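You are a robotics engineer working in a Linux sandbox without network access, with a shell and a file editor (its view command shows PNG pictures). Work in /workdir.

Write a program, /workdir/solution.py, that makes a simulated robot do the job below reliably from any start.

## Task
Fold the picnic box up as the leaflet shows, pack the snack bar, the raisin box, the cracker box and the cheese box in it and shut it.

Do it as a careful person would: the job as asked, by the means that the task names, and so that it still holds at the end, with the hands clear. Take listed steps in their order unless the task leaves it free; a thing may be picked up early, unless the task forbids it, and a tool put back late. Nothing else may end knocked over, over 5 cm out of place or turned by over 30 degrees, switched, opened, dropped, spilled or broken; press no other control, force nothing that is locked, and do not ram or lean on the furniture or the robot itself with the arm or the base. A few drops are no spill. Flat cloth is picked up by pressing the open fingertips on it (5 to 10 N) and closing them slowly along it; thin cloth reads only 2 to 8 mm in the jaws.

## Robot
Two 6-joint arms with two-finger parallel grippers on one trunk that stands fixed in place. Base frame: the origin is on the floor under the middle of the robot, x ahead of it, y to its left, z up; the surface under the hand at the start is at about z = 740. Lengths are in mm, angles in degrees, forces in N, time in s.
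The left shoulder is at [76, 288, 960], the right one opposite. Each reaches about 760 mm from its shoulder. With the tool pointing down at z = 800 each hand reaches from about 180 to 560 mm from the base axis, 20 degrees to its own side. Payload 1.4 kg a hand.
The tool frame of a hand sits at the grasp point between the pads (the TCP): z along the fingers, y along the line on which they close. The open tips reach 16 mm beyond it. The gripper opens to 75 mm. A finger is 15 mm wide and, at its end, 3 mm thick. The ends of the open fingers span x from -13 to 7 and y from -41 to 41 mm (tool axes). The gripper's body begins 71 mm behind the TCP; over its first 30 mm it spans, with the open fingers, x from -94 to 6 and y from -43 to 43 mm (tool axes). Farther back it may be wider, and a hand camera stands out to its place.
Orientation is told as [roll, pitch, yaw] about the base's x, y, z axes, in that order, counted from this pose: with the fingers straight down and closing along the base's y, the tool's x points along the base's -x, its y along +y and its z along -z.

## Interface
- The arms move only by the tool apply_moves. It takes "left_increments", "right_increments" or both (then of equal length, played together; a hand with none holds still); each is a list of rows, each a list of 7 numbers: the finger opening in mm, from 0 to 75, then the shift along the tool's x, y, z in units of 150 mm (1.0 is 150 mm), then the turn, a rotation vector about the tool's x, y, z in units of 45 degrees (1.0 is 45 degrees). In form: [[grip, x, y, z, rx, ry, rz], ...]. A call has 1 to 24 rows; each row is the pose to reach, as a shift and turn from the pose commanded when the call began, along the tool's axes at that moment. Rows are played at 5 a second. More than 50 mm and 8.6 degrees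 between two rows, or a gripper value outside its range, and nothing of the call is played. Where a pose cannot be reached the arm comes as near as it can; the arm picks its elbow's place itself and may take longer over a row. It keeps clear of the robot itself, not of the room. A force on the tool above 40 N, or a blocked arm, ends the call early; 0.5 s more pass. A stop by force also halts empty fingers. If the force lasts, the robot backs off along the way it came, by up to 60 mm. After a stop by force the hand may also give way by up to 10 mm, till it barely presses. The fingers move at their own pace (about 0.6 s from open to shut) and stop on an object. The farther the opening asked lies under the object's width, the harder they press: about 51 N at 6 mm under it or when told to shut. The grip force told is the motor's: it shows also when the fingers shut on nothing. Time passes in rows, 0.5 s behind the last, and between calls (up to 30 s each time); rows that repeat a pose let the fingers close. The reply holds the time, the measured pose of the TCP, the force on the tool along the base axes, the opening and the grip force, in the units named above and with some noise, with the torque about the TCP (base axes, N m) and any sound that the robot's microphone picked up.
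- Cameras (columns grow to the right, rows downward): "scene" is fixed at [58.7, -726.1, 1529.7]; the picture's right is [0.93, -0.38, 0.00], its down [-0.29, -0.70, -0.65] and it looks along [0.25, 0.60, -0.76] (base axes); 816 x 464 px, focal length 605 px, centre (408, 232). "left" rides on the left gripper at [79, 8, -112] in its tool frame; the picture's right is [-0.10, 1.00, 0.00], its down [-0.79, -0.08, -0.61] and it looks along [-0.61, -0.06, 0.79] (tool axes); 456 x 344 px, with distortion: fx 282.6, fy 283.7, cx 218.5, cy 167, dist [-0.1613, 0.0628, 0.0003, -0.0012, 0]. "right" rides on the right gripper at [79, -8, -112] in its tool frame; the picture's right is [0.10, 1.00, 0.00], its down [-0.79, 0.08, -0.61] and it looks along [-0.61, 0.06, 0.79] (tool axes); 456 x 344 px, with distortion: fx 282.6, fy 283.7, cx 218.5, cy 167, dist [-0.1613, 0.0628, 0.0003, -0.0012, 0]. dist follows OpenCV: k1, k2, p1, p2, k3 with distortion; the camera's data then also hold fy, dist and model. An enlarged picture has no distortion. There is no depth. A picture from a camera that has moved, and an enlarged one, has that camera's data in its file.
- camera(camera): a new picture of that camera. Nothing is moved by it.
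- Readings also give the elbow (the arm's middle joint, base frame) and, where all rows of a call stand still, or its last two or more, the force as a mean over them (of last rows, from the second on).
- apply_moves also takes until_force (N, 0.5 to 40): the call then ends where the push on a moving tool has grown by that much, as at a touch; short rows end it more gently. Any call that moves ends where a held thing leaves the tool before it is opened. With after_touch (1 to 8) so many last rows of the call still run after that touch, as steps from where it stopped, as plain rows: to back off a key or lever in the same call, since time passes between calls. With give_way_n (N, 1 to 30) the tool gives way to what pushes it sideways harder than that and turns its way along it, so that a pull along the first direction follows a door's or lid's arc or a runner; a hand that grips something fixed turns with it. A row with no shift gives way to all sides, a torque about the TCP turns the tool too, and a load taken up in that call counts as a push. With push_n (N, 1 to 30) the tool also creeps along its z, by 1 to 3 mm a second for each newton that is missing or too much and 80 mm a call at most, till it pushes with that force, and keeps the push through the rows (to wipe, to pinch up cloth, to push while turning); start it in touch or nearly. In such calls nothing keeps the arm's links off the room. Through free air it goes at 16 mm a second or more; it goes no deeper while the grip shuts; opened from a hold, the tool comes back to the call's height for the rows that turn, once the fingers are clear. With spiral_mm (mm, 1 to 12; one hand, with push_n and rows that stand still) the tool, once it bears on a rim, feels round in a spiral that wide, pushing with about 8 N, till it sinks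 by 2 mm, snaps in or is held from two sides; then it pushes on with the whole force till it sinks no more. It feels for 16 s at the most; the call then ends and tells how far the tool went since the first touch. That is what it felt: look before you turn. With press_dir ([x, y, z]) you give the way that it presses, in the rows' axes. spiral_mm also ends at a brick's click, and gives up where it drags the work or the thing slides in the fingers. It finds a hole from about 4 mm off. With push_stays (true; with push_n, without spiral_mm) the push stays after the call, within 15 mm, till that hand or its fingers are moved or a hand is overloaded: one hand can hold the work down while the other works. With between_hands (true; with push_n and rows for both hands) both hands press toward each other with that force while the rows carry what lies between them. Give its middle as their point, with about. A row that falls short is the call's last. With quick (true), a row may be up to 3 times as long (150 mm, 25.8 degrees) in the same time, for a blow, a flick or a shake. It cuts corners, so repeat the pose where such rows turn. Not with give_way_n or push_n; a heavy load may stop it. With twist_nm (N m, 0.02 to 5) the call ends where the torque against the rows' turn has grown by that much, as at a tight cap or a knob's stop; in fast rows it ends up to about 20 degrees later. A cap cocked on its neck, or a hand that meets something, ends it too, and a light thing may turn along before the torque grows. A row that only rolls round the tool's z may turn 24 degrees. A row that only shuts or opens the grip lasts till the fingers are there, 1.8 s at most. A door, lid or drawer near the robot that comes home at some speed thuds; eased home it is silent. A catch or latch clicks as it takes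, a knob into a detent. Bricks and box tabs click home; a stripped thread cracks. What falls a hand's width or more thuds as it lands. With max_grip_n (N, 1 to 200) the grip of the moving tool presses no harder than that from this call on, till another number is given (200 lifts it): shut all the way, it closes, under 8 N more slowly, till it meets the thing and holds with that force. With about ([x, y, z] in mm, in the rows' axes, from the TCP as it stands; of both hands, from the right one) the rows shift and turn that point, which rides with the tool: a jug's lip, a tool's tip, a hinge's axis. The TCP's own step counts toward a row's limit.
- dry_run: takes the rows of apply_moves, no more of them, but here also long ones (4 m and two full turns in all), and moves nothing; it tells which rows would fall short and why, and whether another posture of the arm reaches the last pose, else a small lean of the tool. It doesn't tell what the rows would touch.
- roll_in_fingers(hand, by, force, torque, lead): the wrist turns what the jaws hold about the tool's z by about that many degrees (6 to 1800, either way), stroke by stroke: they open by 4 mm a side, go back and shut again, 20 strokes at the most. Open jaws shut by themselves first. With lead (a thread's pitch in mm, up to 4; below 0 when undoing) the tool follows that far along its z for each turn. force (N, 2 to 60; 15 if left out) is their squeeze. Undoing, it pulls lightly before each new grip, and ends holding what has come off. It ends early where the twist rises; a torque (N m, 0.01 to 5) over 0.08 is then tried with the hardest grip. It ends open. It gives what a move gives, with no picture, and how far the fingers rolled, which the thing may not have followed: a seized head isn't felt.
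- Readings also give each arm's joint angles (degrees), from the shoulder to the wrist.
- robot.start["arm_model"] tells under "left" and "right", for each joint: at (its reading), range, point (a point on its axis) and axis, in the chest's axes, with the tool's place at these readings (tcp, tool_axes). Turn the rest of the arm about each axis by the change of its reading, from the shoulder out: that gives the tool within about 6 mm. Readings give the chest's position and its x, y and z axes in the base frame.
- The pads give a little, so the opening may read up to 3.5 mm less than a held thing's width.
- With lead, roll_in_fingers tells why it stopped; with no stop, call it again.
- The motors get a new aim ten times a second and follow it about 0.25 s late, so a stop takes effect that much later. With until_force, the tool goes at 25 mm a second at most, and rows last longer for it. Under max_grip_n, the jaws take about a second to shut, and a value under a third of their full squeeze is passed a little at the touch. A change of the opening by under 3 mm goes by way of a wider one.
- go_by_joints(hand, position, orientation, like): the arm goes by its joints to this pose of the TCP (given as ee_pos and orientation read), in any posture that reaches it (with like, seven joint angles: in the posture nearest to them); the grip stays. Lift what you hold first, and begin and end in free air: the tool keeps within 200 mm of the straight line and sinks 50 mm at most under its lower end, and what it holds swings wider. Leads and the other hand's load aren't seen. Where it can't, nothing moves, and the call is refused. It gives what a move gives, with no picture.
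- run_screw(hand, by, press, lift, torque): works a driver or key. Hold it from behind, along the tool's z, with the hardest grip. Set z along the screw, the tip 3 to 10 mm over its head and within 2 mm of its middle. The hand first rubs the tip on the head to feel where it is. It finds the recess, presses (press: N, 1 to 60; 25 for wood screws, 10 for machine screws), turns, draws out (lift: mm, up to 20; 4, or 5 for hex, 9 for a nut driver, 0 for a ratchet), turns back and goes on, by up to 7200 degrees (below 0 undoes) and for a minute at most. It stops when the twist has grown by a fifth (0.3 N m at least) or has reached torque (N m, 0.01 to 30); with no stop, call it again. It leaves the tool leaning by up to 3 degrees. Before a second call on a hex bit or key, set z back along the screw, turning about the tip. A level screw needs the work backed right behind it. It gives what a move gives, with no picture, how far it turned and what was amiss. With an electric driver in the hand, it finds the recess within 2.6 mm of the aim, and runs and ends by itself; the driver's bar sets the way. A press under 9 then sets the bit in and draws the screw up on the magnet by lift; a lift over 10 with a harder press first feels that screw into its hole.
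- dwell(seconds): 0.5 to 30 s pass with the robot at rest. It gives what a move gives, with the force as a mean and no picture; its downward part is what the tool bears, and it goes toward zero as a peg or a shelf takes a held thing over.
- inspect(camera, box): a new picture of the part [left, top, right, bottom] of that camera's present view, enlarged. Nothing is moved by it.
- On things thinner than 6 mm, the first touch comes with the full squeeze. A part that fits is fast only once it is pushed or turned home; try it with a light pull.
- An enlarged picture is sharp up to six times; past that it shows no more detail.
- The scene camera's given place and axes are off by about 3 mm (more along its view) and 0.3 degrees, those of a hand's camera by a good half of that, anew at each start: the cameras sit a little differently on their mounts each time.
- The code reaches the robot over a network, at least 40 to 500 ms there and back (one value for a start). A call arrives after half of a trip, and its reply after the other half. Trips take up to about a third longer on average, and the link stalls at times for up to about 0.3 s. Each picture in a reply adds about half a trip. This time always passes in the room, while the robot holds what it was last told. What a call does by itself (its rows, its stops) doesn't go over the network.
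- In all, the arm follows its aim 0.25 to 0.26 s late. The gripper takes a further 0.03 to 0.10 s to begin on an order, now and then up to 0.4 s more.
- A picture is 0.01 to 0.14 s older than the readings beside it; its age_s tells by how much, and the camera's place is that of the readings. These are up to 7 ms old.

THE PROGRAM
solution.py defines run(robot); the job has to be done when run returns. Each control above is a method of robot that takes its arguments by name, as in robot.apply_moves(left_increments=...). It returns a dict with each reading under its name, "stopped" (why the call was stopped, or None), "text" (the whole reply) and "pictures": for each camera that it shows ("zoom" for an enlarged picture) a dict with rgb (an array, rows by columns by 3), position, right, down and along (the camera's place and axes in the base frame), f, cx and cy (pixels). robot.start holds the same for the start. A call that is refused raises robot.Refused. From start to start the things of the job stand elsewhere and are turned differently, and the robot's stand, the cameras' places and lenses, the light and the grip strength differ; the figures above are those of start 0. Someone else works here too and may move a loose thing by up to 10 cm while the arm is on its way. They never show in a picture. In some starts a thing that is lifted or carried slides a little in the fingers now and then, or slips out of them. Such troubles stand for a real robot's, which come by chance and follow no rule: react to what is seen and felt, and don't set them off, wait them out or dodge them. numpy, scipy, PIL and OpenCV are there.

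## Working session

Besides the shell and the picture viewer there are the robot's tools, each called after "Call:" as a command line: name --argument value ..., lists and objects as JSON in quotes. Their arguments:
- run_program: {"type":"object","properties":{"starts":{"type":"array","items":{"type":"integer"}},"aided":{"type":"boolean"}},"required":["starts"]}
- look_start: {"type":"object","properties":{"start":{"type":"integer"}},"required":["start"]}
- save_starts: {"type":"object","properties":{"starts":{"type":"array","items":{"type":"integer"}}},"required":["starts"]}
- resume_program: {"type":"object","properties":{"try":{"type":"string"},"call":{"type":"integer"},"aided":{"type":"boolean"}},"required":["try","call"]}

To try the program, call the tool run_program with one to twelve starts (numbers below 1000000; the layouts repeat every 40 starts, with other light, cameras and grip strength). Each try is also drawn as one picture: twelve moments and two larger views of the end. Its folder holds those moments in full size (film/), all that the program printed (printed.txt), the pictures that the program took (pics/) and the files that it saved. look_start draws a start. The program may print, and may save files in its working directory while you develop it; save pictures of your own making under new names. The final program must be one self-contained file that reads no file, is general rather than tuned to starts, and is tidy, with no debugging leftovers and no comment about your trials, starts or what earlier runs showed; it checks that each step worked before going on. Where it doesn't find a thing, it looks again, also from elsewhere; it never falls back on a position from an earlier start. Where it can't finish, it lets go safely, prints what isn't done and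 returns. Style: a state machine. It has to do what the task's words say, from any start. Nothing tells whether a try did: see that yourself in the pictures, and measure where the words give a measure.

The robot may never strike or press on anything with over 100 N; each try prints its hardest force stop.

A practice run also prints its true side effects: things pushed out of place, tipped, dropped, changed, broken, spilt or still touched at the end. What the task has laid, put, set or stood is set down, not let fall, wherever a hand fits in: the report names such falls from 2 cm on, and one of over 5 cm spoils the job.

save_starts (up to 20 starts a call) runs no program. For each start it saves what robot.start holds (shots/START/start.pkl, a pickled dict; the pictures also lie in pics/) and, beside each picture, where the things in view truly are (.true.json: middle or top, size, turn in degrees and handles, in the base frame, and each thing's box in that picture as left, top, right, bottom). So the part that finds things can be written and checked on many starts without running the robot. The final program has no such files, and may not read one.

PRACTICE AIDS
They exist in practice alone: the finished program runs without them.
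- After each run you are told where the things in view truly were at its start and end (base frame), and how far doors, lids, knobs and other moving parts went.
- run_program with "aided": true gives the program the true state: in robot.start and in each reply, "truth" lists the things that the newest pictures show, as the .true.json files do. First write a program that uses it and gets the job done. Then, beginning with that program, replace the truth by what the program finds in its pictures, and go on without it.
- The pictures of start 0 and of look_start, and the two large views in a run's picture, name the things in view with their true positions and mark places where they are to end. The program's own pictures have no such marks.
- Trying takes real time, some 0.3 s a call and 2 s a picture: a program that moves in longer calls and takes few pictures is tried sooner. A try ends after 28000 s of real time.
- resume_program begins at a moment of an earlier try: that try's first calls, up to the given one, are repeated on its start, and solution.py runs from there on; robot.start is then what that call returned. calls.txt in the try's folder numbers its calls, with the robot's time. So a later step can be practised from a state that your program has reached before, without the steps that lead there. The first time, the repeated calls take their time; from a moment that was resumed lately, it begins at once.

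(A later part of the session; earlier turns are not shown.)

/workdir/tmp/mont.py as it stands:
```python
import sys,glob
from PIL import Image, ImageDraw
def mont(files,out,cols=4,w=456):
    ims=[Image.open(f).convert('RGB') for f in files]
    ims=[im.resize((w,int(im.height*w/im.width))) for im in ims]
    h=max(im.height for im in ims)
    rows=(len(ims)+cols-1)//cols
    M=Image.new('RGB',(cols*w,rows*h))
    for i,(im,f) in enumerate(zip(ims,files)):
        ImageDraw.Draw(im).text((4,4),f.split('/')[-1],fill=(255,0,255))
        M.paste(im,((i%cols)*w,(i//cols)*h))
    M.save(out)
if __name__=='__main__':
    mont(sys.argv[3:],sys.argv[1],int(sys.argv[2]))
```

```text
start 5081: the program ran to its end; ended at 922 s after 364 calls; force stops 0; side effects: none; picture: runs/085_start5081/film.png
truly, at the start (base frame, mm): picnic box middle [413.0, -72.0, 741.0], turned -82.0 degrees; snack bar middle [599.0, 194.0, 750.0], turned 44.0 degrees; picnic box inside top [417.0, -72.0, 743.0], turned -82.0 degrees; raisin box middle [457.0, 222.0, 768.0], turned 170.0 degrees; cracker box middle [688.0, -383.0, 768.0], turned 108.0 degrees; cheese box middle [700.0, -243.0, 765.0], turned 167.0 degrees; picnic box right front ear middle [335.0, -219.0, 741.0], turned to -0.0 degrees (shut 90.0, open 0.0); picnic box right inner wall middle [441.0, -280.0, 741.0], turned to 0.0 degrees (shut 90.0, open 0.0); picnic box left inner wall middle [386.0, 135.0, 741.0], turned to 0.0 degrees (shut 90.0, open 0.0); picnic box right wall top middle [437.0, -246.0, 741.0], turned to 0.0 degrees (shut 90.0, open 0.0); picnic box left wall top middle [390.0, 101.0, 741.0], turned to 0.0 degrees (shut 90.0, open 0.0); picnic box right outer wall middle [432.0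, -211.0, 741.0], turned to 0.0 degrees (shut 90.0, open 0.0)
truly, at the end (base frame, mm): picnic box left wall top middle [400.0, 110.0, 804.0], turned to 93.1 degrees (shut 90.0, open 0.0); picnic box left front ear middle [361.0, 107.0, 774.0], turned to 89.5 degrees (shut 90.0, open 0.0); picnic box left outer wall middle [400.0, 113.0, 773.0], turned to 89.6 degrees (shut 90.0, open 0.0); picnic box right front ear middle [377.0, -103.0, 774.0], turned to 89.5 degrees (shut 90.0, open 0.0); picnic box left lid wing middle [400.0, 102.0, 779.0], turned to 91.0 degrees (shut 90.0, open 0.0); picnic box right wall top middle [416.0, -100.0, 804.0], turned to 92.5 degrees (shut 90.0, open 0.0); picnic box right outer wall middle [416.0, -103.0, 773.0], turned to 89.6 degrees (shut 90.0, open 0.0); picnic box right inner wall middle [416.0, -96.0, 773.0], turned to 86.8 degrees (shut 90.0, open 0.0); picnic box right lid wing middle [415.0, -91.0, 779.0], turned to 91.6 degrees (shut 90.0, open 0.0)
truly, parts that move: picnic box right front ear turns from 90 (shut) to 0 (open) degrees: -0 at the start, -22.1 to 154.8 on the way, 89.5 at the end; picnic box right inner wall turns from 90 (shut) to 0 (open) degrees: 0 at the start, -0.1 to 110.9 on the way, 86.8 at the end; picnic box left inner wall turns from 90 (shut) to 0 (open) degrees: 0 at the start, 0 to 106.6 on the way, 86.3 at the end; picnic box right wall top turns from 90 (shut) to 0 (open) degrees: 0 at the start, 0 to 98.5 on the way, 92.5 at the end; picnic box left wall top turns from 90 (shut) to 0 (open) degrees: 0 at the start, 0 to 98.2 on the way, 93.1 at the end; picnic box right outer wall turns from 90 (shut) to 0 (open) degrees: 0 at the start, -0.1 to 90.2 on the way, 89.6 at the end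; picnic box right back ear turns from 90 (shut) to 0 (open) degrees: 0 at the start, -41.6 to 148.8 on the way, 89.6 at the end; picnic box front wall turns from 90 (shut) to 0 (open) degrees: 0 at the start, 0 to 126.3 on the way, 85.2 at the end
The box is folded, packed and shut.

start 5082: the program ran to its end; ended at 922 s after 394 calls; force stops 0; side effects: none; picture: runs/085_start5082/film.png
truly, at the start (base frame, mm): picnic box middle [272.0, -73.0, 741.0], turned -74.0 degrees; snack bar middle [488.0, 252.0, 750.0], turned 180.0 degrees; picnic box inside top [276.0, -72.0, 743.0], turned -74.0 degrees; raisin box middle [289.0, 212.0, 768.0], turned -23.0 degrees; cracker box middle [453.0, -418.0, 768.0], turned 97.0 degrees; cheese box middle [639.0, -221.0, 765.0], turned -39.0 degrees; picnic box left back ear middle [327.0, 83.0, 741.0], turned to 0.0 degrees (shut 90.0, open 0.0); picnic box right outer wall middle [311.0, -208.0, 741.0], turned to 0.0 degrees (shut 90.0, open 0.0); picnic box right wall top middle [320.0, -241.0, 741.0], turned to 0.0 degrees (shut 90.0, open 0.0); picnic box right inner wall middle [330.0, -274.0, 741.0], turned to 0.0 degrees (shut 90.0, open 0.0); picnic box right back ear middle [402.0, -176.0, 741.0], turned to 0.0 degrees (shut 90.0, open 0.0); picnic box left outer wall middle [233.0, 61.0, 741.0], turned to 0.0 degrees (shut 90.0, open 0.0); picnic box left wall top middle [223.0, 95.0, 741.0], turned to 0.0 degrees (shut 90.0, open 0.0); picnic box left inner wall middle [214.0, 128.0, 741.0], turned to 0.0 degrees (shut 90.0, open 0.0); picnic box left lid wing middle [426.0, 97.0, 741.0], turned to 0.0 degrees (shut 90.0, open 0.0); picnic box right front ear middle [216.0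, -230.0, 741.0], turned to -0.0 degrees (shut 90.0, open 0.0)
truly, at the end (base frame, mm): picnic box middle [399.0, 1.0, 741.0], turned -84.0 degrees; picnic box left wall top middle [388.0, 106.0, 804.0], turned to 92.5 degrees (shut 90.0, open 0.0); picnic box right front ear middle [372.0, -107.0, 773.0], turned to 89.6 degrees (shut 90.0, open 0.0); picnic box right wall top middle [410.0, -104.0, 804.0], turned to 93.0 degrees (shut 90.0, open 0.0); picnic box left outer wall middle [388.0, 109.0, 773.0], turned to 89.6 degrees (shut 90.0, open 0.0); picnic box right outer wall middle [411.0, -107.0, 773.0], turned to 89.6 degrees (shut 90.0, open 0.0); picnic box left inner wall middle [389.0, 102.0, 773.0], turned to 86.9 degrees (shut 90.0, open 0.0); picnic box left lid wing middle [389.0, 97.0, 779.0], turned to 91.1 degrees (shut 90.0, open 0.0); picnic box right inner wall middle [410.0, -100.0, 773.0], turned to 86.3 degrees (shut 90.0, open 0.0); picnic box right lid wing middle [409.0, -95.0, 779.0], turned to 91.5 degrees (shut 90.0, open 0.0)
truly, parts that move: picnic box left back ear turns from 90 (shut) to 0 (open) degrees: 0 at the start, -39.4 to 151 on the way, 89.6 at the end; picnic box right outer wall turns from 90 (shut) to 0 (open) degrees: 0 at the start, -0.1 to 90.3 on the way, 89.6 at the end; picnic box right wall top turns from 90 (shut) to 0 (open) degrees: 0 at the start, 0 to 98.1 on the way, 93 at the end; picnic box right inner wall turns from 90 (shut) to 0 (open) degrees: 0 at the start, -0.1 to 110.4 on the way, 86.3 at the end; picnic box right back ear turns from 90 (shut) to 0 (open) degrees: 0 at the start, -41.9 to 152.4 on the way, 89.6 at the end; picnic box left outer wall turns from 90 (shut) to 0 (open) degrees: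 0 at the start, -0.1 to 90.4 on the way, 89.6 at the end; picnic box left wall top turns from 90 (shut) to 0 (open) degrees: 0 at the start, 0 to 98.2 on the way, 92.5 at the end; picnic box left inner wall turns from 90 (shut) to 0 (open) degrees: 0 at the start, 0 to 109.6 on the way, 86.9 at the end
Trying to move the snacks out of the way: the snack bar is not where it was.
Trying to move the snacks out of the way: the snack bar is not where it was.
The box is folded, packed and shut.

start 5083: the program ran to its end; ended at 803 s after 373 calls; force stops 0; side effects: none; picture: runs/085_start5083/film.png
truly, at the start (base frame, mm): picnic box middle [419.0, -28.0, 741.0], turned -73.0 degrees; snack bar middle [501.0, 261.0, 750.0], turned 12.0 degrees; picnic box inside top [423.0, -27.0, 743.0], turned -73.0 degrees; raisin box middle [751.0, 246.0, 768.0], turned -17.0 degrees; cracker box middle [728.0, -106.0, 768.0], turned 53.0 degrees; cheese box middle [333.0, -249.0, 765.0], turned -10.0 degrees; picnic box right front ear middle [367.0, -185.0, 741.0], turned to -0.0 degrees (shut 90.0, open 0.0); picnic box right outer wall middle [461.0, -162.0, 741.0], turned to 0.0 degrees (shut 90.0, open 0.0); picnic box right wall top middle [471.0, -195.0, 741.0], turned to 0.0 degrees (shut 90.0, open 0.0); picnic box front wall middle [326.0, -57.0, 741.0], turned to 0.0 degrees (shut 90.0, open 0.0); picnic box right inner wall middle [481.0, -228.0, 741.0], turned to 0.0 degrees (shut 90.0, open 0.0); picnic box right back ear middle [551.0, -128.0, 741.0], turned to 0.0 degrees (shut 90.0, open 0.0); picnic box back wall middle [513.0, 1.0, 741.0], turned to -0.0 degrees (shut 90.0, open 0.0); picnic box left front ear middle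 [287.0, 72.0, 741.0], turned to -0.0 degrees (shut 90.0, open 0.0); picnic box left outer wall middle [378.0, 106.0, 741.0], turned to 0.0 degrees (shut 90.0, open 0.0); picnic box right lid wing middle [642.0, -85.0, 741.0], turned to 0.0 degrees (shut 90.0, open 0.0)
truly, at the end (base frame, mm): picnic box left wall top middle [415.0, 113.0, 804.0], turned to 93.2 degrees (shut 90.0, open 0.0); picnic box left front ear middle [376.0, 109.0, 774.0], turned to 89.5 degrees (shut 90.0, open 0.0); picnic box left outer wall middle [415.0, 116.0, 773.0], turned to 89.6 degrees (shut 90.0, open 0.0); picnic box left inner wall middle [415.0, 109.0, 773.0], turned to 86.2 degrees (shut 90.0, open 0.0); picnic box left lid wing middle [415.0, 105.0, 779.0], turned to 89.5 degrees (shut 90.0, open 0.0); picnic box right front ear middle [396.0, -101.0, 774.0], turned to 89.5 degrees (shut 90.0, open 0.0); picnic box right wall top middle [435.0, -97.0, 804.0], turned to 92.8 degrees (shut 90.0, open 0.0); picnic box right outer wall middle [435.0, -100.0, 773.0], turned to 89.6 degrees (shut 90.0, open 0.0); picnic box right inner wall middle [435.0, -93.0, 773.0], turned to 86.5 degrees (shut 90.0, open 0.0); picnic box right lid wing middle [434.0, -88.0, 779.0], turned to 91.2 degrees (shut 90.0, open 0.0)
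truly, parts that move: picnic box right front ear turns from 90 (shut) to 0 (open) degrees: -0 at the start, -23 to 152.3 on the way, 89.5 at the end; picnic box right outer wall turns from 90 (shut) to 0 (open) degrees: 0 at the start, -0.1 to 90.3 on the way, 89.6 at the end; picnic box right wall top turns from 90 (shut) to 0 (open) degrees: 0 at the start, 0 to 97.9 on the way, 92.8 at the end; picnic box front wall turns from 90 (shut) to 0 (open) degrees: 0 at the start, 0 to 127.1 on the way, 85.2 at the end; picnic box right inner wall turns from 90 (shut) to 0 (open) degrees: 0 at the start, -0.1 to 111 on the way, 86.5 at the end; picnic box right back ear turns from 90 (shut) to 0 (open) degrees: 0 at the start, -42.8 to 152.5 on the way, 89.6 at the end; picnic box back wall turns from 90 (shut) to 0 (open) degrees: -0 at the start, -0 to 151.6 on the way, 91.2 at the end; picnic box left front ear turns from 90 (shut) to 0 (open) degrees: -0 at the start, -0 to 152.5 on the way, 89.5 at the end
The box is folded, packed and shut.
```

```bash
cd /workdir; F=""; for s in 5072 5073 5074 5075 5076 5077 5079 5080 5081 5082 5083; do F="$F $(ls runs/085_start$s/pics/*_right.png | tail -1)"; done; python3 tmp/mont.py tmp/m1.png 4 $F; ls runs/085_start5078/pics/*.png | xargs -n1 basename | tr '\n' ' '; sed -n 1,400p runs/085_start5078/calls.txt | awk 'NR>150' | cut -c1-60 | tr '\n' ';'; sed -n 1560,1612p solution.py
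```

```text
000_left.png 000_right.png 000_scene.png 002_scene.png 003_scene.png 007_left.png 008_right.png 012_left.png 013_right.png 017_left.png 018_right.png 022_left.png 023_right.png 027_left.png 028_right.png 032_left.png 033_right.png 036_left.png 037_right.png 039_left.png 040_right.png 043_left.png 056_right.png 069_left.png 081_right.png 092_left.png 093_right.png 103_left.png 104_right.png 109_left.png 116_left.png 141_left.png 142_right.png 147_right.png 154_right.png 172_left.png 173_right.png 199_left.png 229_right.png 232_right.png 244_right.png 258_scene.png 260_left.png 261_right.png 270_right.png 293_scene.png 295_left.png 296_right.png 306_right.png 328_scene.png 330_left.png 331_right.png 340_right.png 362_scene.png 364_left.png 365_right.png 373_right.png 387_scene.png 389_left.png 390_right.png 151 352.9 s apply_moves;152 355.2 s apply_moves;153 357.4 s apply_moves;154 361.2 s dwell;155 363.8 s apply_moves;156 368.4 s apply_moves;157 370.3 s apply_moves;158 373.6 s apply_moves;159 375.8 s apply_moves;160 379.6 s dwell;161 382.2 s apply_moves;162 385.1 s apply_moves;163 385.5 s camera;164 387.5 s apply_moves;165 389.0 s apply_moves;166 390.5 s apply_moves;167 394.8 s apply_moves;168 395.9 s apply_moves;169 397.7 s apply_moves;170 399.2 s apply_moves;171 400.7 s apply_moves;172 402.6 s apply_moves;173 407.4 s apply_moves;174 409.6 s apply_moves;175 413.4 s dwell;176 416.0 s apply_moves;177 418.4 s apply_moves;178 420.5 s apply_moves;179 422.9 s apply_moves;180 425.0 s apply_moves;181 428.9 s dwell;182 431.4 s apply_moves;183 435.9 s apply_moves;184 437.8 s apply_moves;185 441.1 s apply_moves;186 443.3 s apply_moves;187 447.1 s dwell;188 449.7 s apply_moves;189 452.6 s apply_moves;190 452.9 s camera;191 457.0 s apply_moves;192 457.4 s camera;193 459.4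 s apply_moves;194 461.3 s apply_moves;195 463.7 s apply_moves;196 464.8 s apply_moves;197 468.4 s apply_moves;198 471.1 s apply_moves;199 474.8 s apply_moves;200 477.7 s apply_moves;201 480.5 s apply_moves;202 483.8 s apply_moves;203 484.1 s camera;204 488.9 s apply_moves;205 492.1 s apply_moves;206 493.1 s apply_moves;207 498.8 s apply_moves;208 501.7 s dwell;209 503.4 s apply_moves;210 504.9 s apply_moves;211 507.2 s apply_moves;212 508.7 s apply_moves;213 510.2 s apply_moves;214 511.7 s apply_moves;215 515.7 s apply_moves;216 516.1 s camera;217 520.1 s apply_moves;218 520.5 s camera;219 521.1 s camera;220 546.0 s apply_moves;221 547.8 s apply_moves;222 549.5 s apply_moves;223 551.0 s apply_moves;224 553.9 s apply_moves;225 556.6 s apply_moves;226 560.1 s apply_moves;227 560.5 s camera;228 565.2 s apply_moves;229 568.3 s apply_moves;230 569.5 s apply_moves;231 571.2 s apply_moves;232 574.0 s dwell;233 576.6 s apply_moves;234 578.9 s apply_moves;235 582.8 s apply_moves;236 585.0 s apply_moves;237 589.3 s apply_moves;238 591.6 s apply_moves;239 595.6 s apply_moves;240 598.0 s apply_moves;241 600.1 s apply_moves;242 601.4 s apply_moves;243 603.8 s apply_moves;244 605.3 s apply_moves;245 606.8 s apply_moves;246 608.3 s apply_moves;247 613.0 s apply_moves;248 613.4 s camera;249 617.5 s apply_moves;250 617.9 s camera;251 618.5 s camera;252 644.6 s apply_moves;253 645.8 s apply_moves;254 647.5 s apply_moves;255 649.0 s apply_moves;256 650.5 s apply_moves;257 653.5 s apply_moves;258 656.2 s apply_moves;259 659.5 s apply_moves;260 659.9 s camera;261 664.5 s apply_moves;262 667.7 s apply_moves;263 668.8 s apply_moves;264 670.5 s apply_moves;265 673.4 s dwell;266 675.9 s apply_moves;267 678.2 s apply_moves;268 682.2 s apply_moves;269 684.3 s apply_moves;270 688.7 s apply_moves;271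 691.4 s apply_moves;272 695.3 s apply_moves;273 698.0 s apply_moves;274 700.2 s apply_moves;275 701.5 s apply_moves;276 703.8 s apply_moves;277 705.6 s apply_moves;278 707.1 s apply_moves;279 708.6 s apply_moves;280 713.0 s apply_moves;281 713.4 s camera;282 717.6 s apply_moves;283 718.0 s camera;284 718.6 s camera;285 741.7 s apply_moves;286 743.5 s apply_moves;287 745.2 s apply_moves;288 746.7 s apply_moves;289 749.6 s apply_moves;290 752.4 s apply_moves;291 755.6 s apply_moves;292 756.0 s camera;293 760.2 s apply_moves;294 763.3 s apply_moves;295 764.4 s apply_moves;296 766.2 s apply_moves;297 769.0 s dwell;298 771.6 s apply_moves;299 773.9 s apply_moves;300 777.9 s apply_moves;301 780.2 s apply_moves;302 784.5 s apply_moves;303 786.7 s apply_moves;304 790.6 s apply_moves;305 792.7 s apply_moves;306 794.8 s apply_moves;307 796.1 s apply_moves;308 798.4 s apply_moves;309 800.2 s apply_moves;310 801.7 s apply_moves;311 803.2 s apply_moves;312 807.8 s apply_moves;313 808.1 s camera;314 811.6 s apply_moves;315 812.0 s camera;316 812.6 s camera;317 827.7 s apply_moves;318 829.4 s apply_moves;319 830.9 s apply_moves;320 832.6 s apply_moves;321 835.5 s apply_moves;322 838.3 s apply_moves;323 841.2 s apply_moves;324 841.6 s camera;325 845.5 s apply_moves;326 848.7 s apply_moves;327 849.8 s apply_moves;328 851.5 s apply_moves;329 854.4 s dwell;330 856.3 s apply_moves;331 857.8 s apply_moves;332 860.1 s apply_moves;333 861.9 s apply_moves;334 863.4 s apply_moves;335 864.9 s apply_moves;336 869.1 s apply_moves;337 869.4 s camera;338 872.9 s apply_moves;339 873.3 s camera;340 873.9 s camera;341 886.6 s apply_moves;342 888.9 s apply_moves;343 890.2 s apply_moves;344 892.5 s apply_moves;345 895.8 s apply_moves;        self.move({hand: [self.rise_pose(hand, a, 120) for a in (13, 14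, 15)],
                   holder: [self.rim_pose(holder, angle, lift=z, down=down) for z, down in ((6, 0), (0, 0), (0, 10))]}, 6)
        self.follow_rim()
        self.move({hand: [self.rise_pose(hand, 16)], holder: [self.rim_pose(holder, angle, down=10)]})
        self.move({hand: [self.rise_pose(hand, a) for a in range(18, 91, 6)]})
        self.move({hand: [self.rise_pose(hand, a) for a in (75, 60, 45)] + [self.rise_pose(hand, 42, 145, 15)]})
        self.box.folds[hand.name + " outer"] = 43
        self.follow_rim()

    def nudge_back_wall(self, hand):
        """Tip the back wall forward by the lid's wing: while it leans back, its ear is too high for a side wall to roll over."""
        path = []
        for angle in (70, 80, 90, 100, 85, 74):
            point, face = self.box.folded({"back": angle}).on("lid", 205, hand.side * 125, -8)
            up, outward, inside = face[:, 0], hand.side * face[:, 1], face[:, 2]
            path.append(tip_at(point, axes(-cos(25) * outward - sin(25) * up - 0.15 * inside, -up)))
        self.take_rim(self.other(hand), drawn_back(path[0], 55))
        self.move({hand: path[:4]}, 14)
        self.move({hand: path[4:] + [drawn_back(path[-1], 55)]}, 14)
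        self.box.folds["back"] = 89

    def roll_pose(self, hand, angle):
        """One finger on the inner wall, which is rolled over by this angle, the other outside the outer wall.

        It first presses close to the wall's top, so that the outer crease takes most of the fold and later drives the tabs in."""
        radius, top, lean, force = blend(angle, ROLL)
        way, normal = vec(-sin(angle), cos(angle)), vec(-cos(angle), -sin(angle))
        inner = vec(108.2 - 6.9 * sin(top), 64.6 + 6.9 * cos(top)) + radius * way - np.interp(angle, (0, 90), (4.5, 1.5)) * normal
        grip = (110.5 - inner[0]) / cos(lean) if angle >= 105 else np.interp(angle, (5, 40, 105), (0, 55, 33))
        R = tool_axes(self.box, hand.side, lean, 17)
        pose = tip_at(self.box.at(-28, hand.side * inner[0], inner[1]), R, grip, self.box.way(0, -hand.side, 0))
        return pushing(pose, force * self.box.way(0, hand.side * normal[0], normal[1]))

    def cradle_pose(self, hand, angle, clear=0.0):
        """One finger under the outer wall, which stands at this angle, the other over an inner wall that is bent over."""
        normal = self.box.way(0, -hand.side * sin(angle), cos(angle))
        point = self.box.at(-28, hand.side * (108.2 + 45 * cos(angle)), BOARD / 2 + 45 * sin(angle)) - (3 + clear) * normal
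        return tip_at(point, tool_axes(self.box, hand.side, np.interp(angle, (50, 90), (60, 45)), 17), 75, -normal)

    def roll_wall(self, hand):
        """Push a creased side wall upright, and roll its inner part over the ears."""
        holder, (outer, top, inner) = self.other(hand), (self.box.folds[hand.name + name] for name in (" outer", " top", " inner"))
        bent = top + inner > 50
        behind = self.cradle_pose if bent else self.rise_pose
        self.take_rim(holder, drawn_back(behind(hand, outer, clear=14), 40))
        self.move({hand: [behind(hand, outer, clear=14)] + [behind(hand, a) for a in np.linspace(outer, 90, 9)]})
        self.follow_rim()
        self.box.folds["front"] = 88
        self.move({hand: [behind(hand, 90)], holder: [self.rim_pose(holder, 88, down=12)]})
        self.move({hand: [self.roll_pose(hand, a) for a in range(102 if bent else 6, 115, 6)]})
        self.wait(2)
        self.move({hand: [self.roll_pose(hand, a) for a in range(120, 157, 6)]})
```

View /workdir/tmp/m1.png

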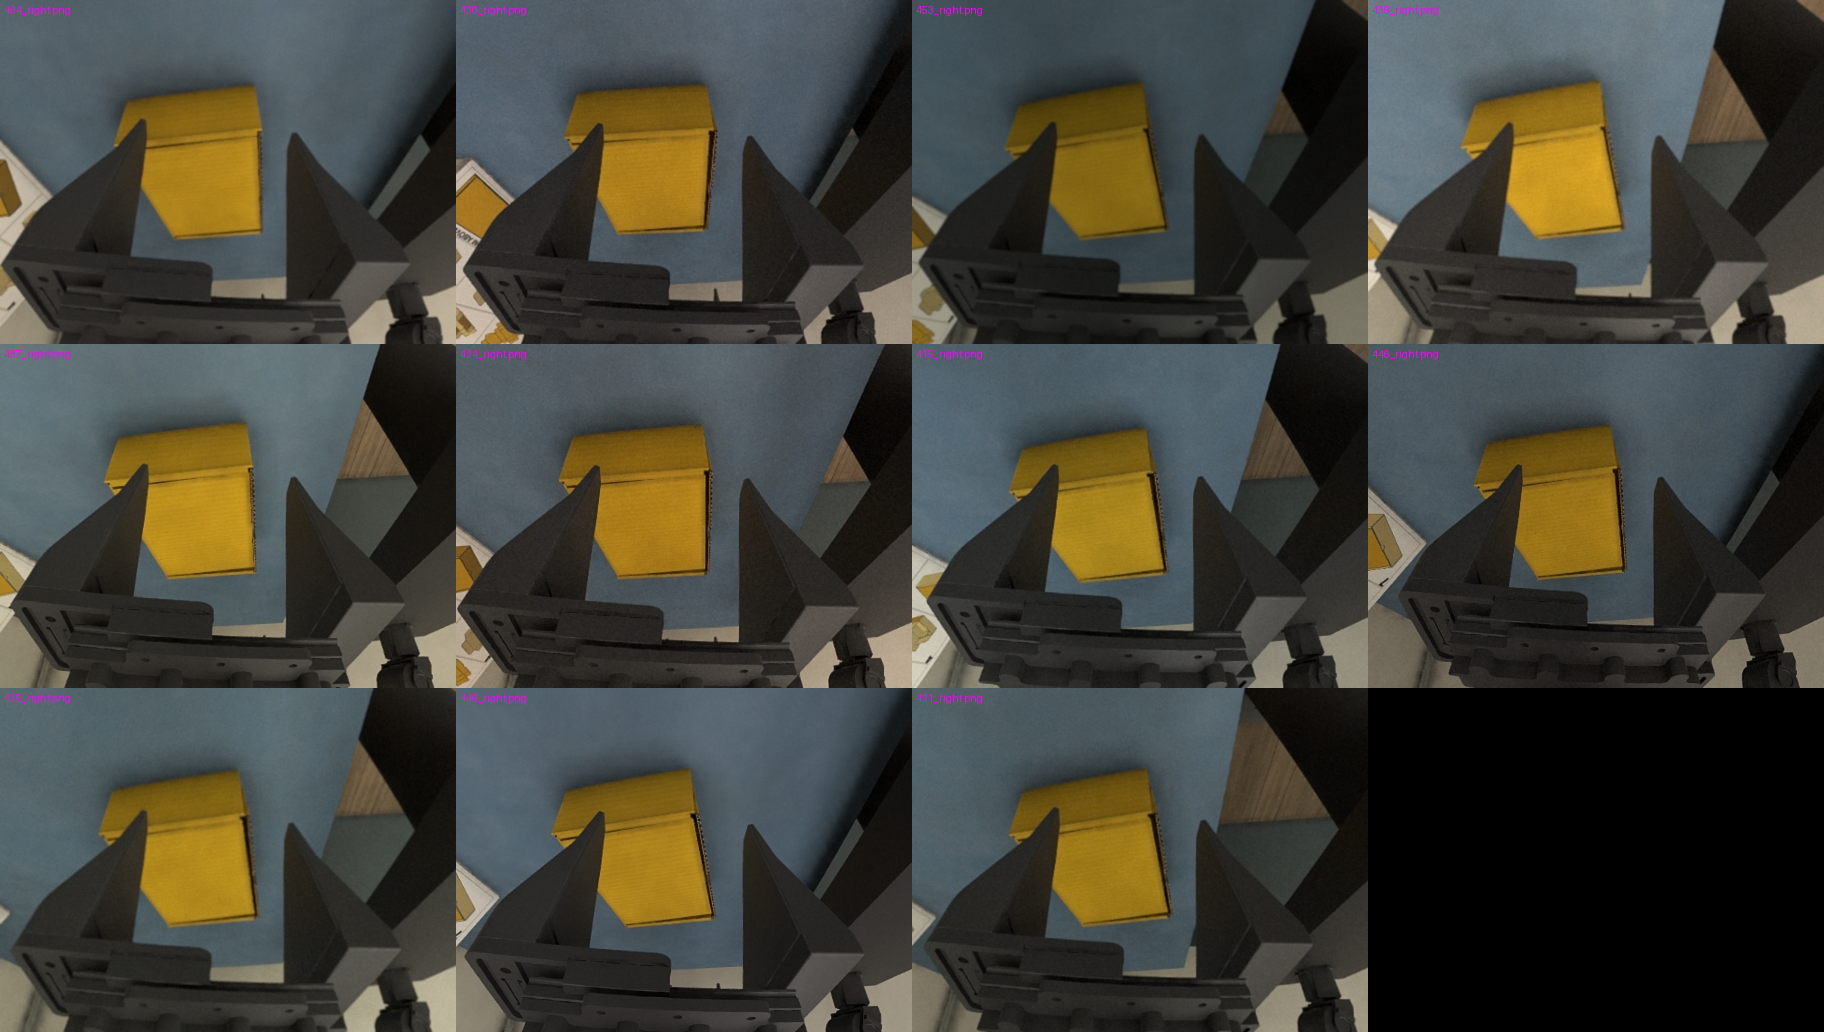

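View /workdir/runs/085_start5078/film.png

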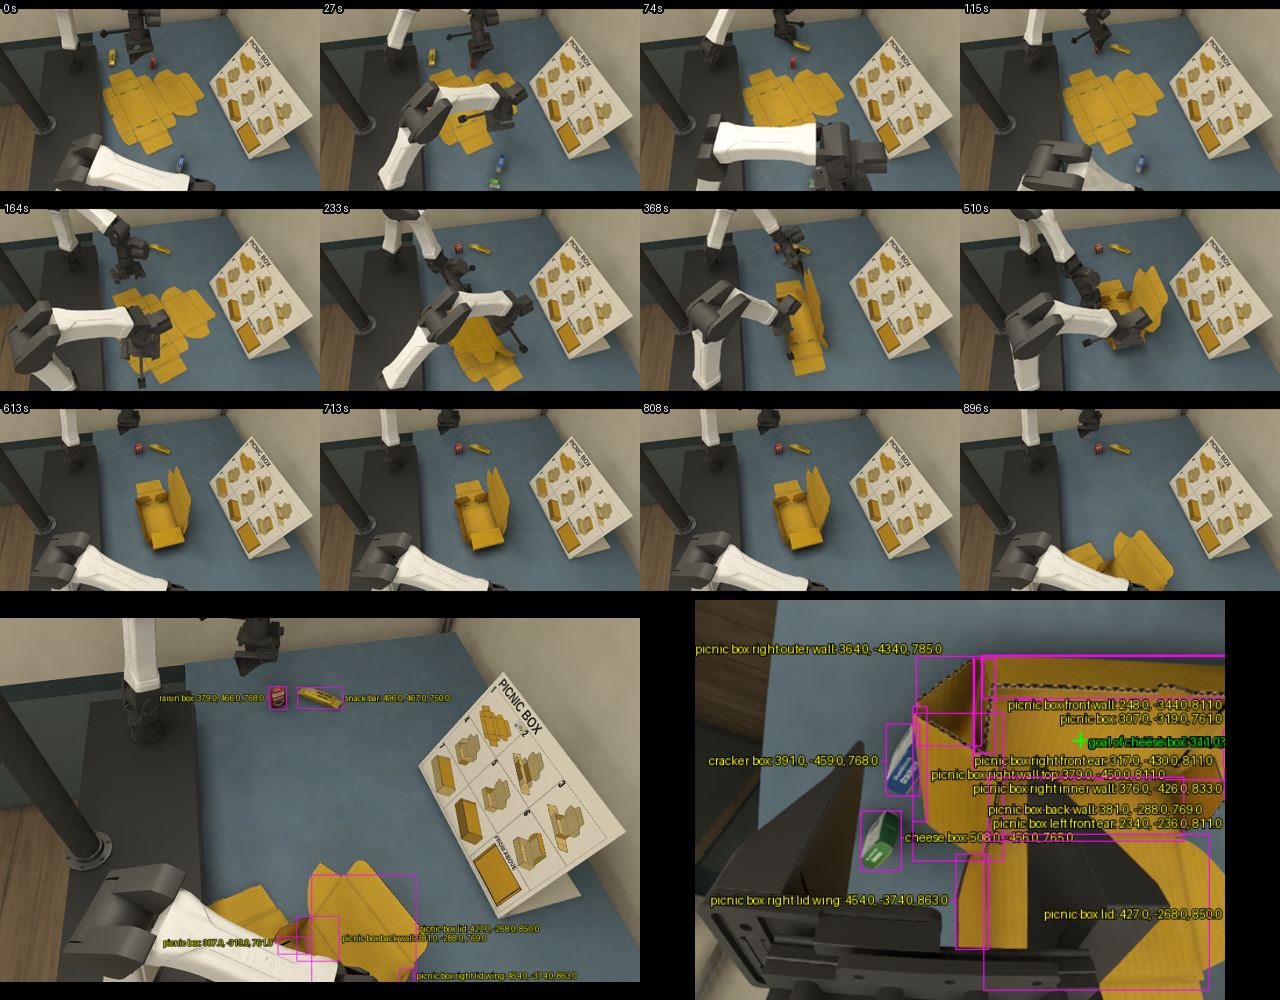

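```bash
cd /workdir; R=runs/085_start5078/pics; python3 tmp/mont.py tmp/m5.png 4 $R/172_left.png $R/173_right.png $R/199_left.png $R/229_right.png $R/232_right.png $R/244_right.png $R/260_left.png $R/261_right.png $R/270_right.png $R/295_left.png $R/296_right.png $R/373_right.png; sed -n 1006,1022p solution.py; sed -n 1518,1560p solution.py; grep -n "def take_rim" -A48 solution.py
```

```text
Stroke = namedtuple("Stroke", "start crease leans")

# Sweeping an ear of the front wall (-1) or back wall (1): from and to which angle, and how the wrist leans at each angle.
EAR_STROKES = {
    -1: [Stroke(-8, 144, ((0, 25, 0, 145), (40, 25, 3, 180), (90, 25, 12, 180)))],
    1: [Stroke(-26, 70, ((0, 60, 25, 180),)), Stroke(20, 150, ((0, 55, 28, 88), (60, 50, 26, 84), (150, 47, 28, 75)))],
}

# Rolling a side wall: its angle, the finger's distance from the crease, the top crease's share, the wrist's lean, the force.
ROLL = ((0, 42, 0, 45, 2.5), (30, 34, 27, 45, 4), (60, 24, 54, 45, 6), (90, 16, 82, 42, 9), (112, 16, 98, 36, 10),
        (126, 31, 98, 22, 6), (140, 45, 98, 8, 3), (155, 52, 95, 2, 1), (166, 52, 82, 0, 0), (180, 52, 72, 0, 0))

# Tucking in: the step, the angles of lid and flap, the finger's distance from the crease, its force on and along the flap.
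TUCK = ((0, 35, 51, 40, 0, 0), (1, 47, 60, 40, 1.5, 0), (2, 54, 75, 38, 3.5, -0.6), (3, 56, 92, 37, 5, 0),
        (4, 58, 104, 38, 5, 1.5), (5, 60, 110, 39, 5, 2), (6, 65, 110, 39, 5, 2.5), (7, 71, 104, 38, 4, 2.5))


    # ---- the ears and the side walls

    def ear_pose(self, hand, end, leans, angle, force=0.0, clear=0.0):
        """The shut fingers behind an ear of the upright back wall (end 1) or front wall (end -1), with that ear at this angle."""
        R = tool_axes(self.box, hand.side, *blend(angle, leans))
        radial, along, normal = ear_axes(self.box, hand.side, end, self.box.folds[wall_and_ear(hand, end)[0]], angle)
        point = self.box.at(end * 66.5, hand.side * 105, BOARD / 2) + 36 * radial + 43 * along
        behind = bulge(R, normal, 13 if end > 0 and angle >= 0 else 19) + 1.5 + clear
        return pushing(tip_at(point - behind * normal, R), force * normal)

    def sweep_ear(self, hand, end, start, crease, leans):
        """Sweep an ear from one angle to another, from where it springs back a good part of the way."""
        def behind(*args):
            return self.ear_pose(hand, end, leans, *args)

        self.take_rim(self.other(hand), shifted(behind(start, 0, 10), self.box.way(0, hand.side * 50, 25)))
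        self.move({hand: [behind(start, 0, 10), behind(start)]}, 14)
        self.move({hand: [behind(a, np.clip(a / 8, 0, 3)) for a in range(start + 8, crease - 39, 8)]})
        self.follow_rim()
        self.move({hand: [behind(a, 3) for a in np.linspace(crease - 35, crease, 6)]})
        self.wait(3)
        self.box.folds[wall_and_ear(hand, end)[1]] = min(EAR_IN, 0.58 * crease)
        path = [behind(share * crease) for share in (0.85, 0.7, 0.57, 0.46)]
        self.move({hand: path + [shifted(path[-1], self.box.way(0, hand.side * 48, 32))]})

    def rise_pose(self, hand, angle, radius=None, clear=0.0):
        """The shut fingers under a side wall that stands at this angle."""
        radius = radius or np.interp(angle, (20, 50), (116, 108))
        normal = self.box.way(0, -hand.side * sin(angle), cos(angle))
        point = self.box.at(-28, hand.side * (108.2 + radius * cos(angle)), BOARD / 2 + radius * sin(angle))
        R = tool_axes(self.box, hand.side, *blend(angle, ((18, 50, 0, 180), (42, 46, 18, 198))))
        pose = tip_at(point - (4.5 + clear) * normal, R)
        return pushing(pose, (not clear) * np.clip(angle / 10 - 1, 0, 2) * normal)

    def scoop_side(self, hand):
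        """Lift the box by its front wall, get the fingers under the flat side wall, and crease that wall upward."""
        holder = self.other(hand)
        angle, lift = (84, 30) if hand.side < 0 else (88, 24)
        self.take_rim(holder, shifted(self.rise_pose(hand, 4, 155), 25 * EZ))
        self.measure([self.look(hand)])
        self.move({hand: [self.rise_pose(hand, 4, 150)], holder: [self.rim_pose(holder, angle, lift=lift)]}, 8)
        self.move({hand: [self.rise_pose(hand, 4.5, 120), self.rise_pose(hand, 12, 120)]}, 10)
        self.move({hand: [self.rise_pose(hand, a, 120) for a in (13, 14, 15)],
1372:    def take_rim(self, hand, beside):
1373-        """Hold the box by its front wall, while the other hand goes to a pose beside it."""
1374-        if self.rim and self.rim.hand is hand:
1375-            self.travel({self.other(hand): beside})
1376-            return
1377-        self.leave_rim()
1378-        rest = self.box.folds["front"]
1379-        pose = self.rim_pose(hand, rest, 36)
1380-        self.travel({hand: drawn_back(pose, 48), self.other(hand): beside})
1381-        self.true_up(hand)
1382-        self.move({hand: [pose]}, 12)
1383-        self.set_grip(hand, 0)
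1384-        require(self.holds(hand), "the front wall is not in the fingers")
1385-        self.rim = Rim(hand, self.box.local(self.felt_tip(hand))[1], rest)
1386-        self.box.folds["front"] = max(84, rest)
1387-        self.move({hand: [self.rim_pose(hand, self.box.folds["front"], down=10)]})
1388-
1389-    def follow_rim(self):
1390-        """Bring the box's pose up to date from the hand that holds its front wall."""
1391-        hand = self.rim.hand
1392-        require(self.holds(hand), "the front wall has slipped from the fingers")
1393-        across, u = self.felt_pose(hand).R[:, 1], self.box.local(tip_of(self.rim_pose(hand, self.box.folds["front"])))[0]
1394-        across = across * np.sign(across @ self.box.way(1, 0, 0))
1395-        self.box.yaw = np.degrees(np.arctan2(across[1], across[0]))
1396-        self.box.x, self.box.y = (self.felt_tip(hand) - self.box.way(u, self.rim.v, 0))[:2]
1397-
1398-    def leave_rim(self):
1399-        if self.rim:
1400-            (hand, _, rest), self.rim = self.rim, None
1401-            self.box.folds["front"] = rest
1402-            self.move({hand: [self.rim_pose(hand, rest)]})
1403-            self.set_grip(hand, 30)
1404-            self.move({hand: [drawn_back(self.rim_pose(hand, rest, 30), 48)]})
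1405-
1406-    def centre(self, near=32):
1407-        """Carry the box by its front wall to where both hands can work on it, if it is not there."""
1408-        if not self.box.is_at(WORKPLACE, near):
1409-            hand = self.hands[int(self.box.y < 0)]
1410-            self.take_rim(hand, self.rest_pose(self.other(hand)))
1411-            start, path = self.box, []
1412-            for share, lift in ((0, 6), (0.5, 6), (1, 6), (1, 0)):
1413-                self.box = start.toward(WORKPLACE, share)
1414-                path.append(self.rim_pose(hand, self.rim.rest, lift=lift))
1415-            self.move({hand: path}, 10, 3)
1416-            self.leave_rim()
1417-            self.locate("front")
1418-
1419-    # ---- the back and front walls, which are turned by their ears
1420-
```

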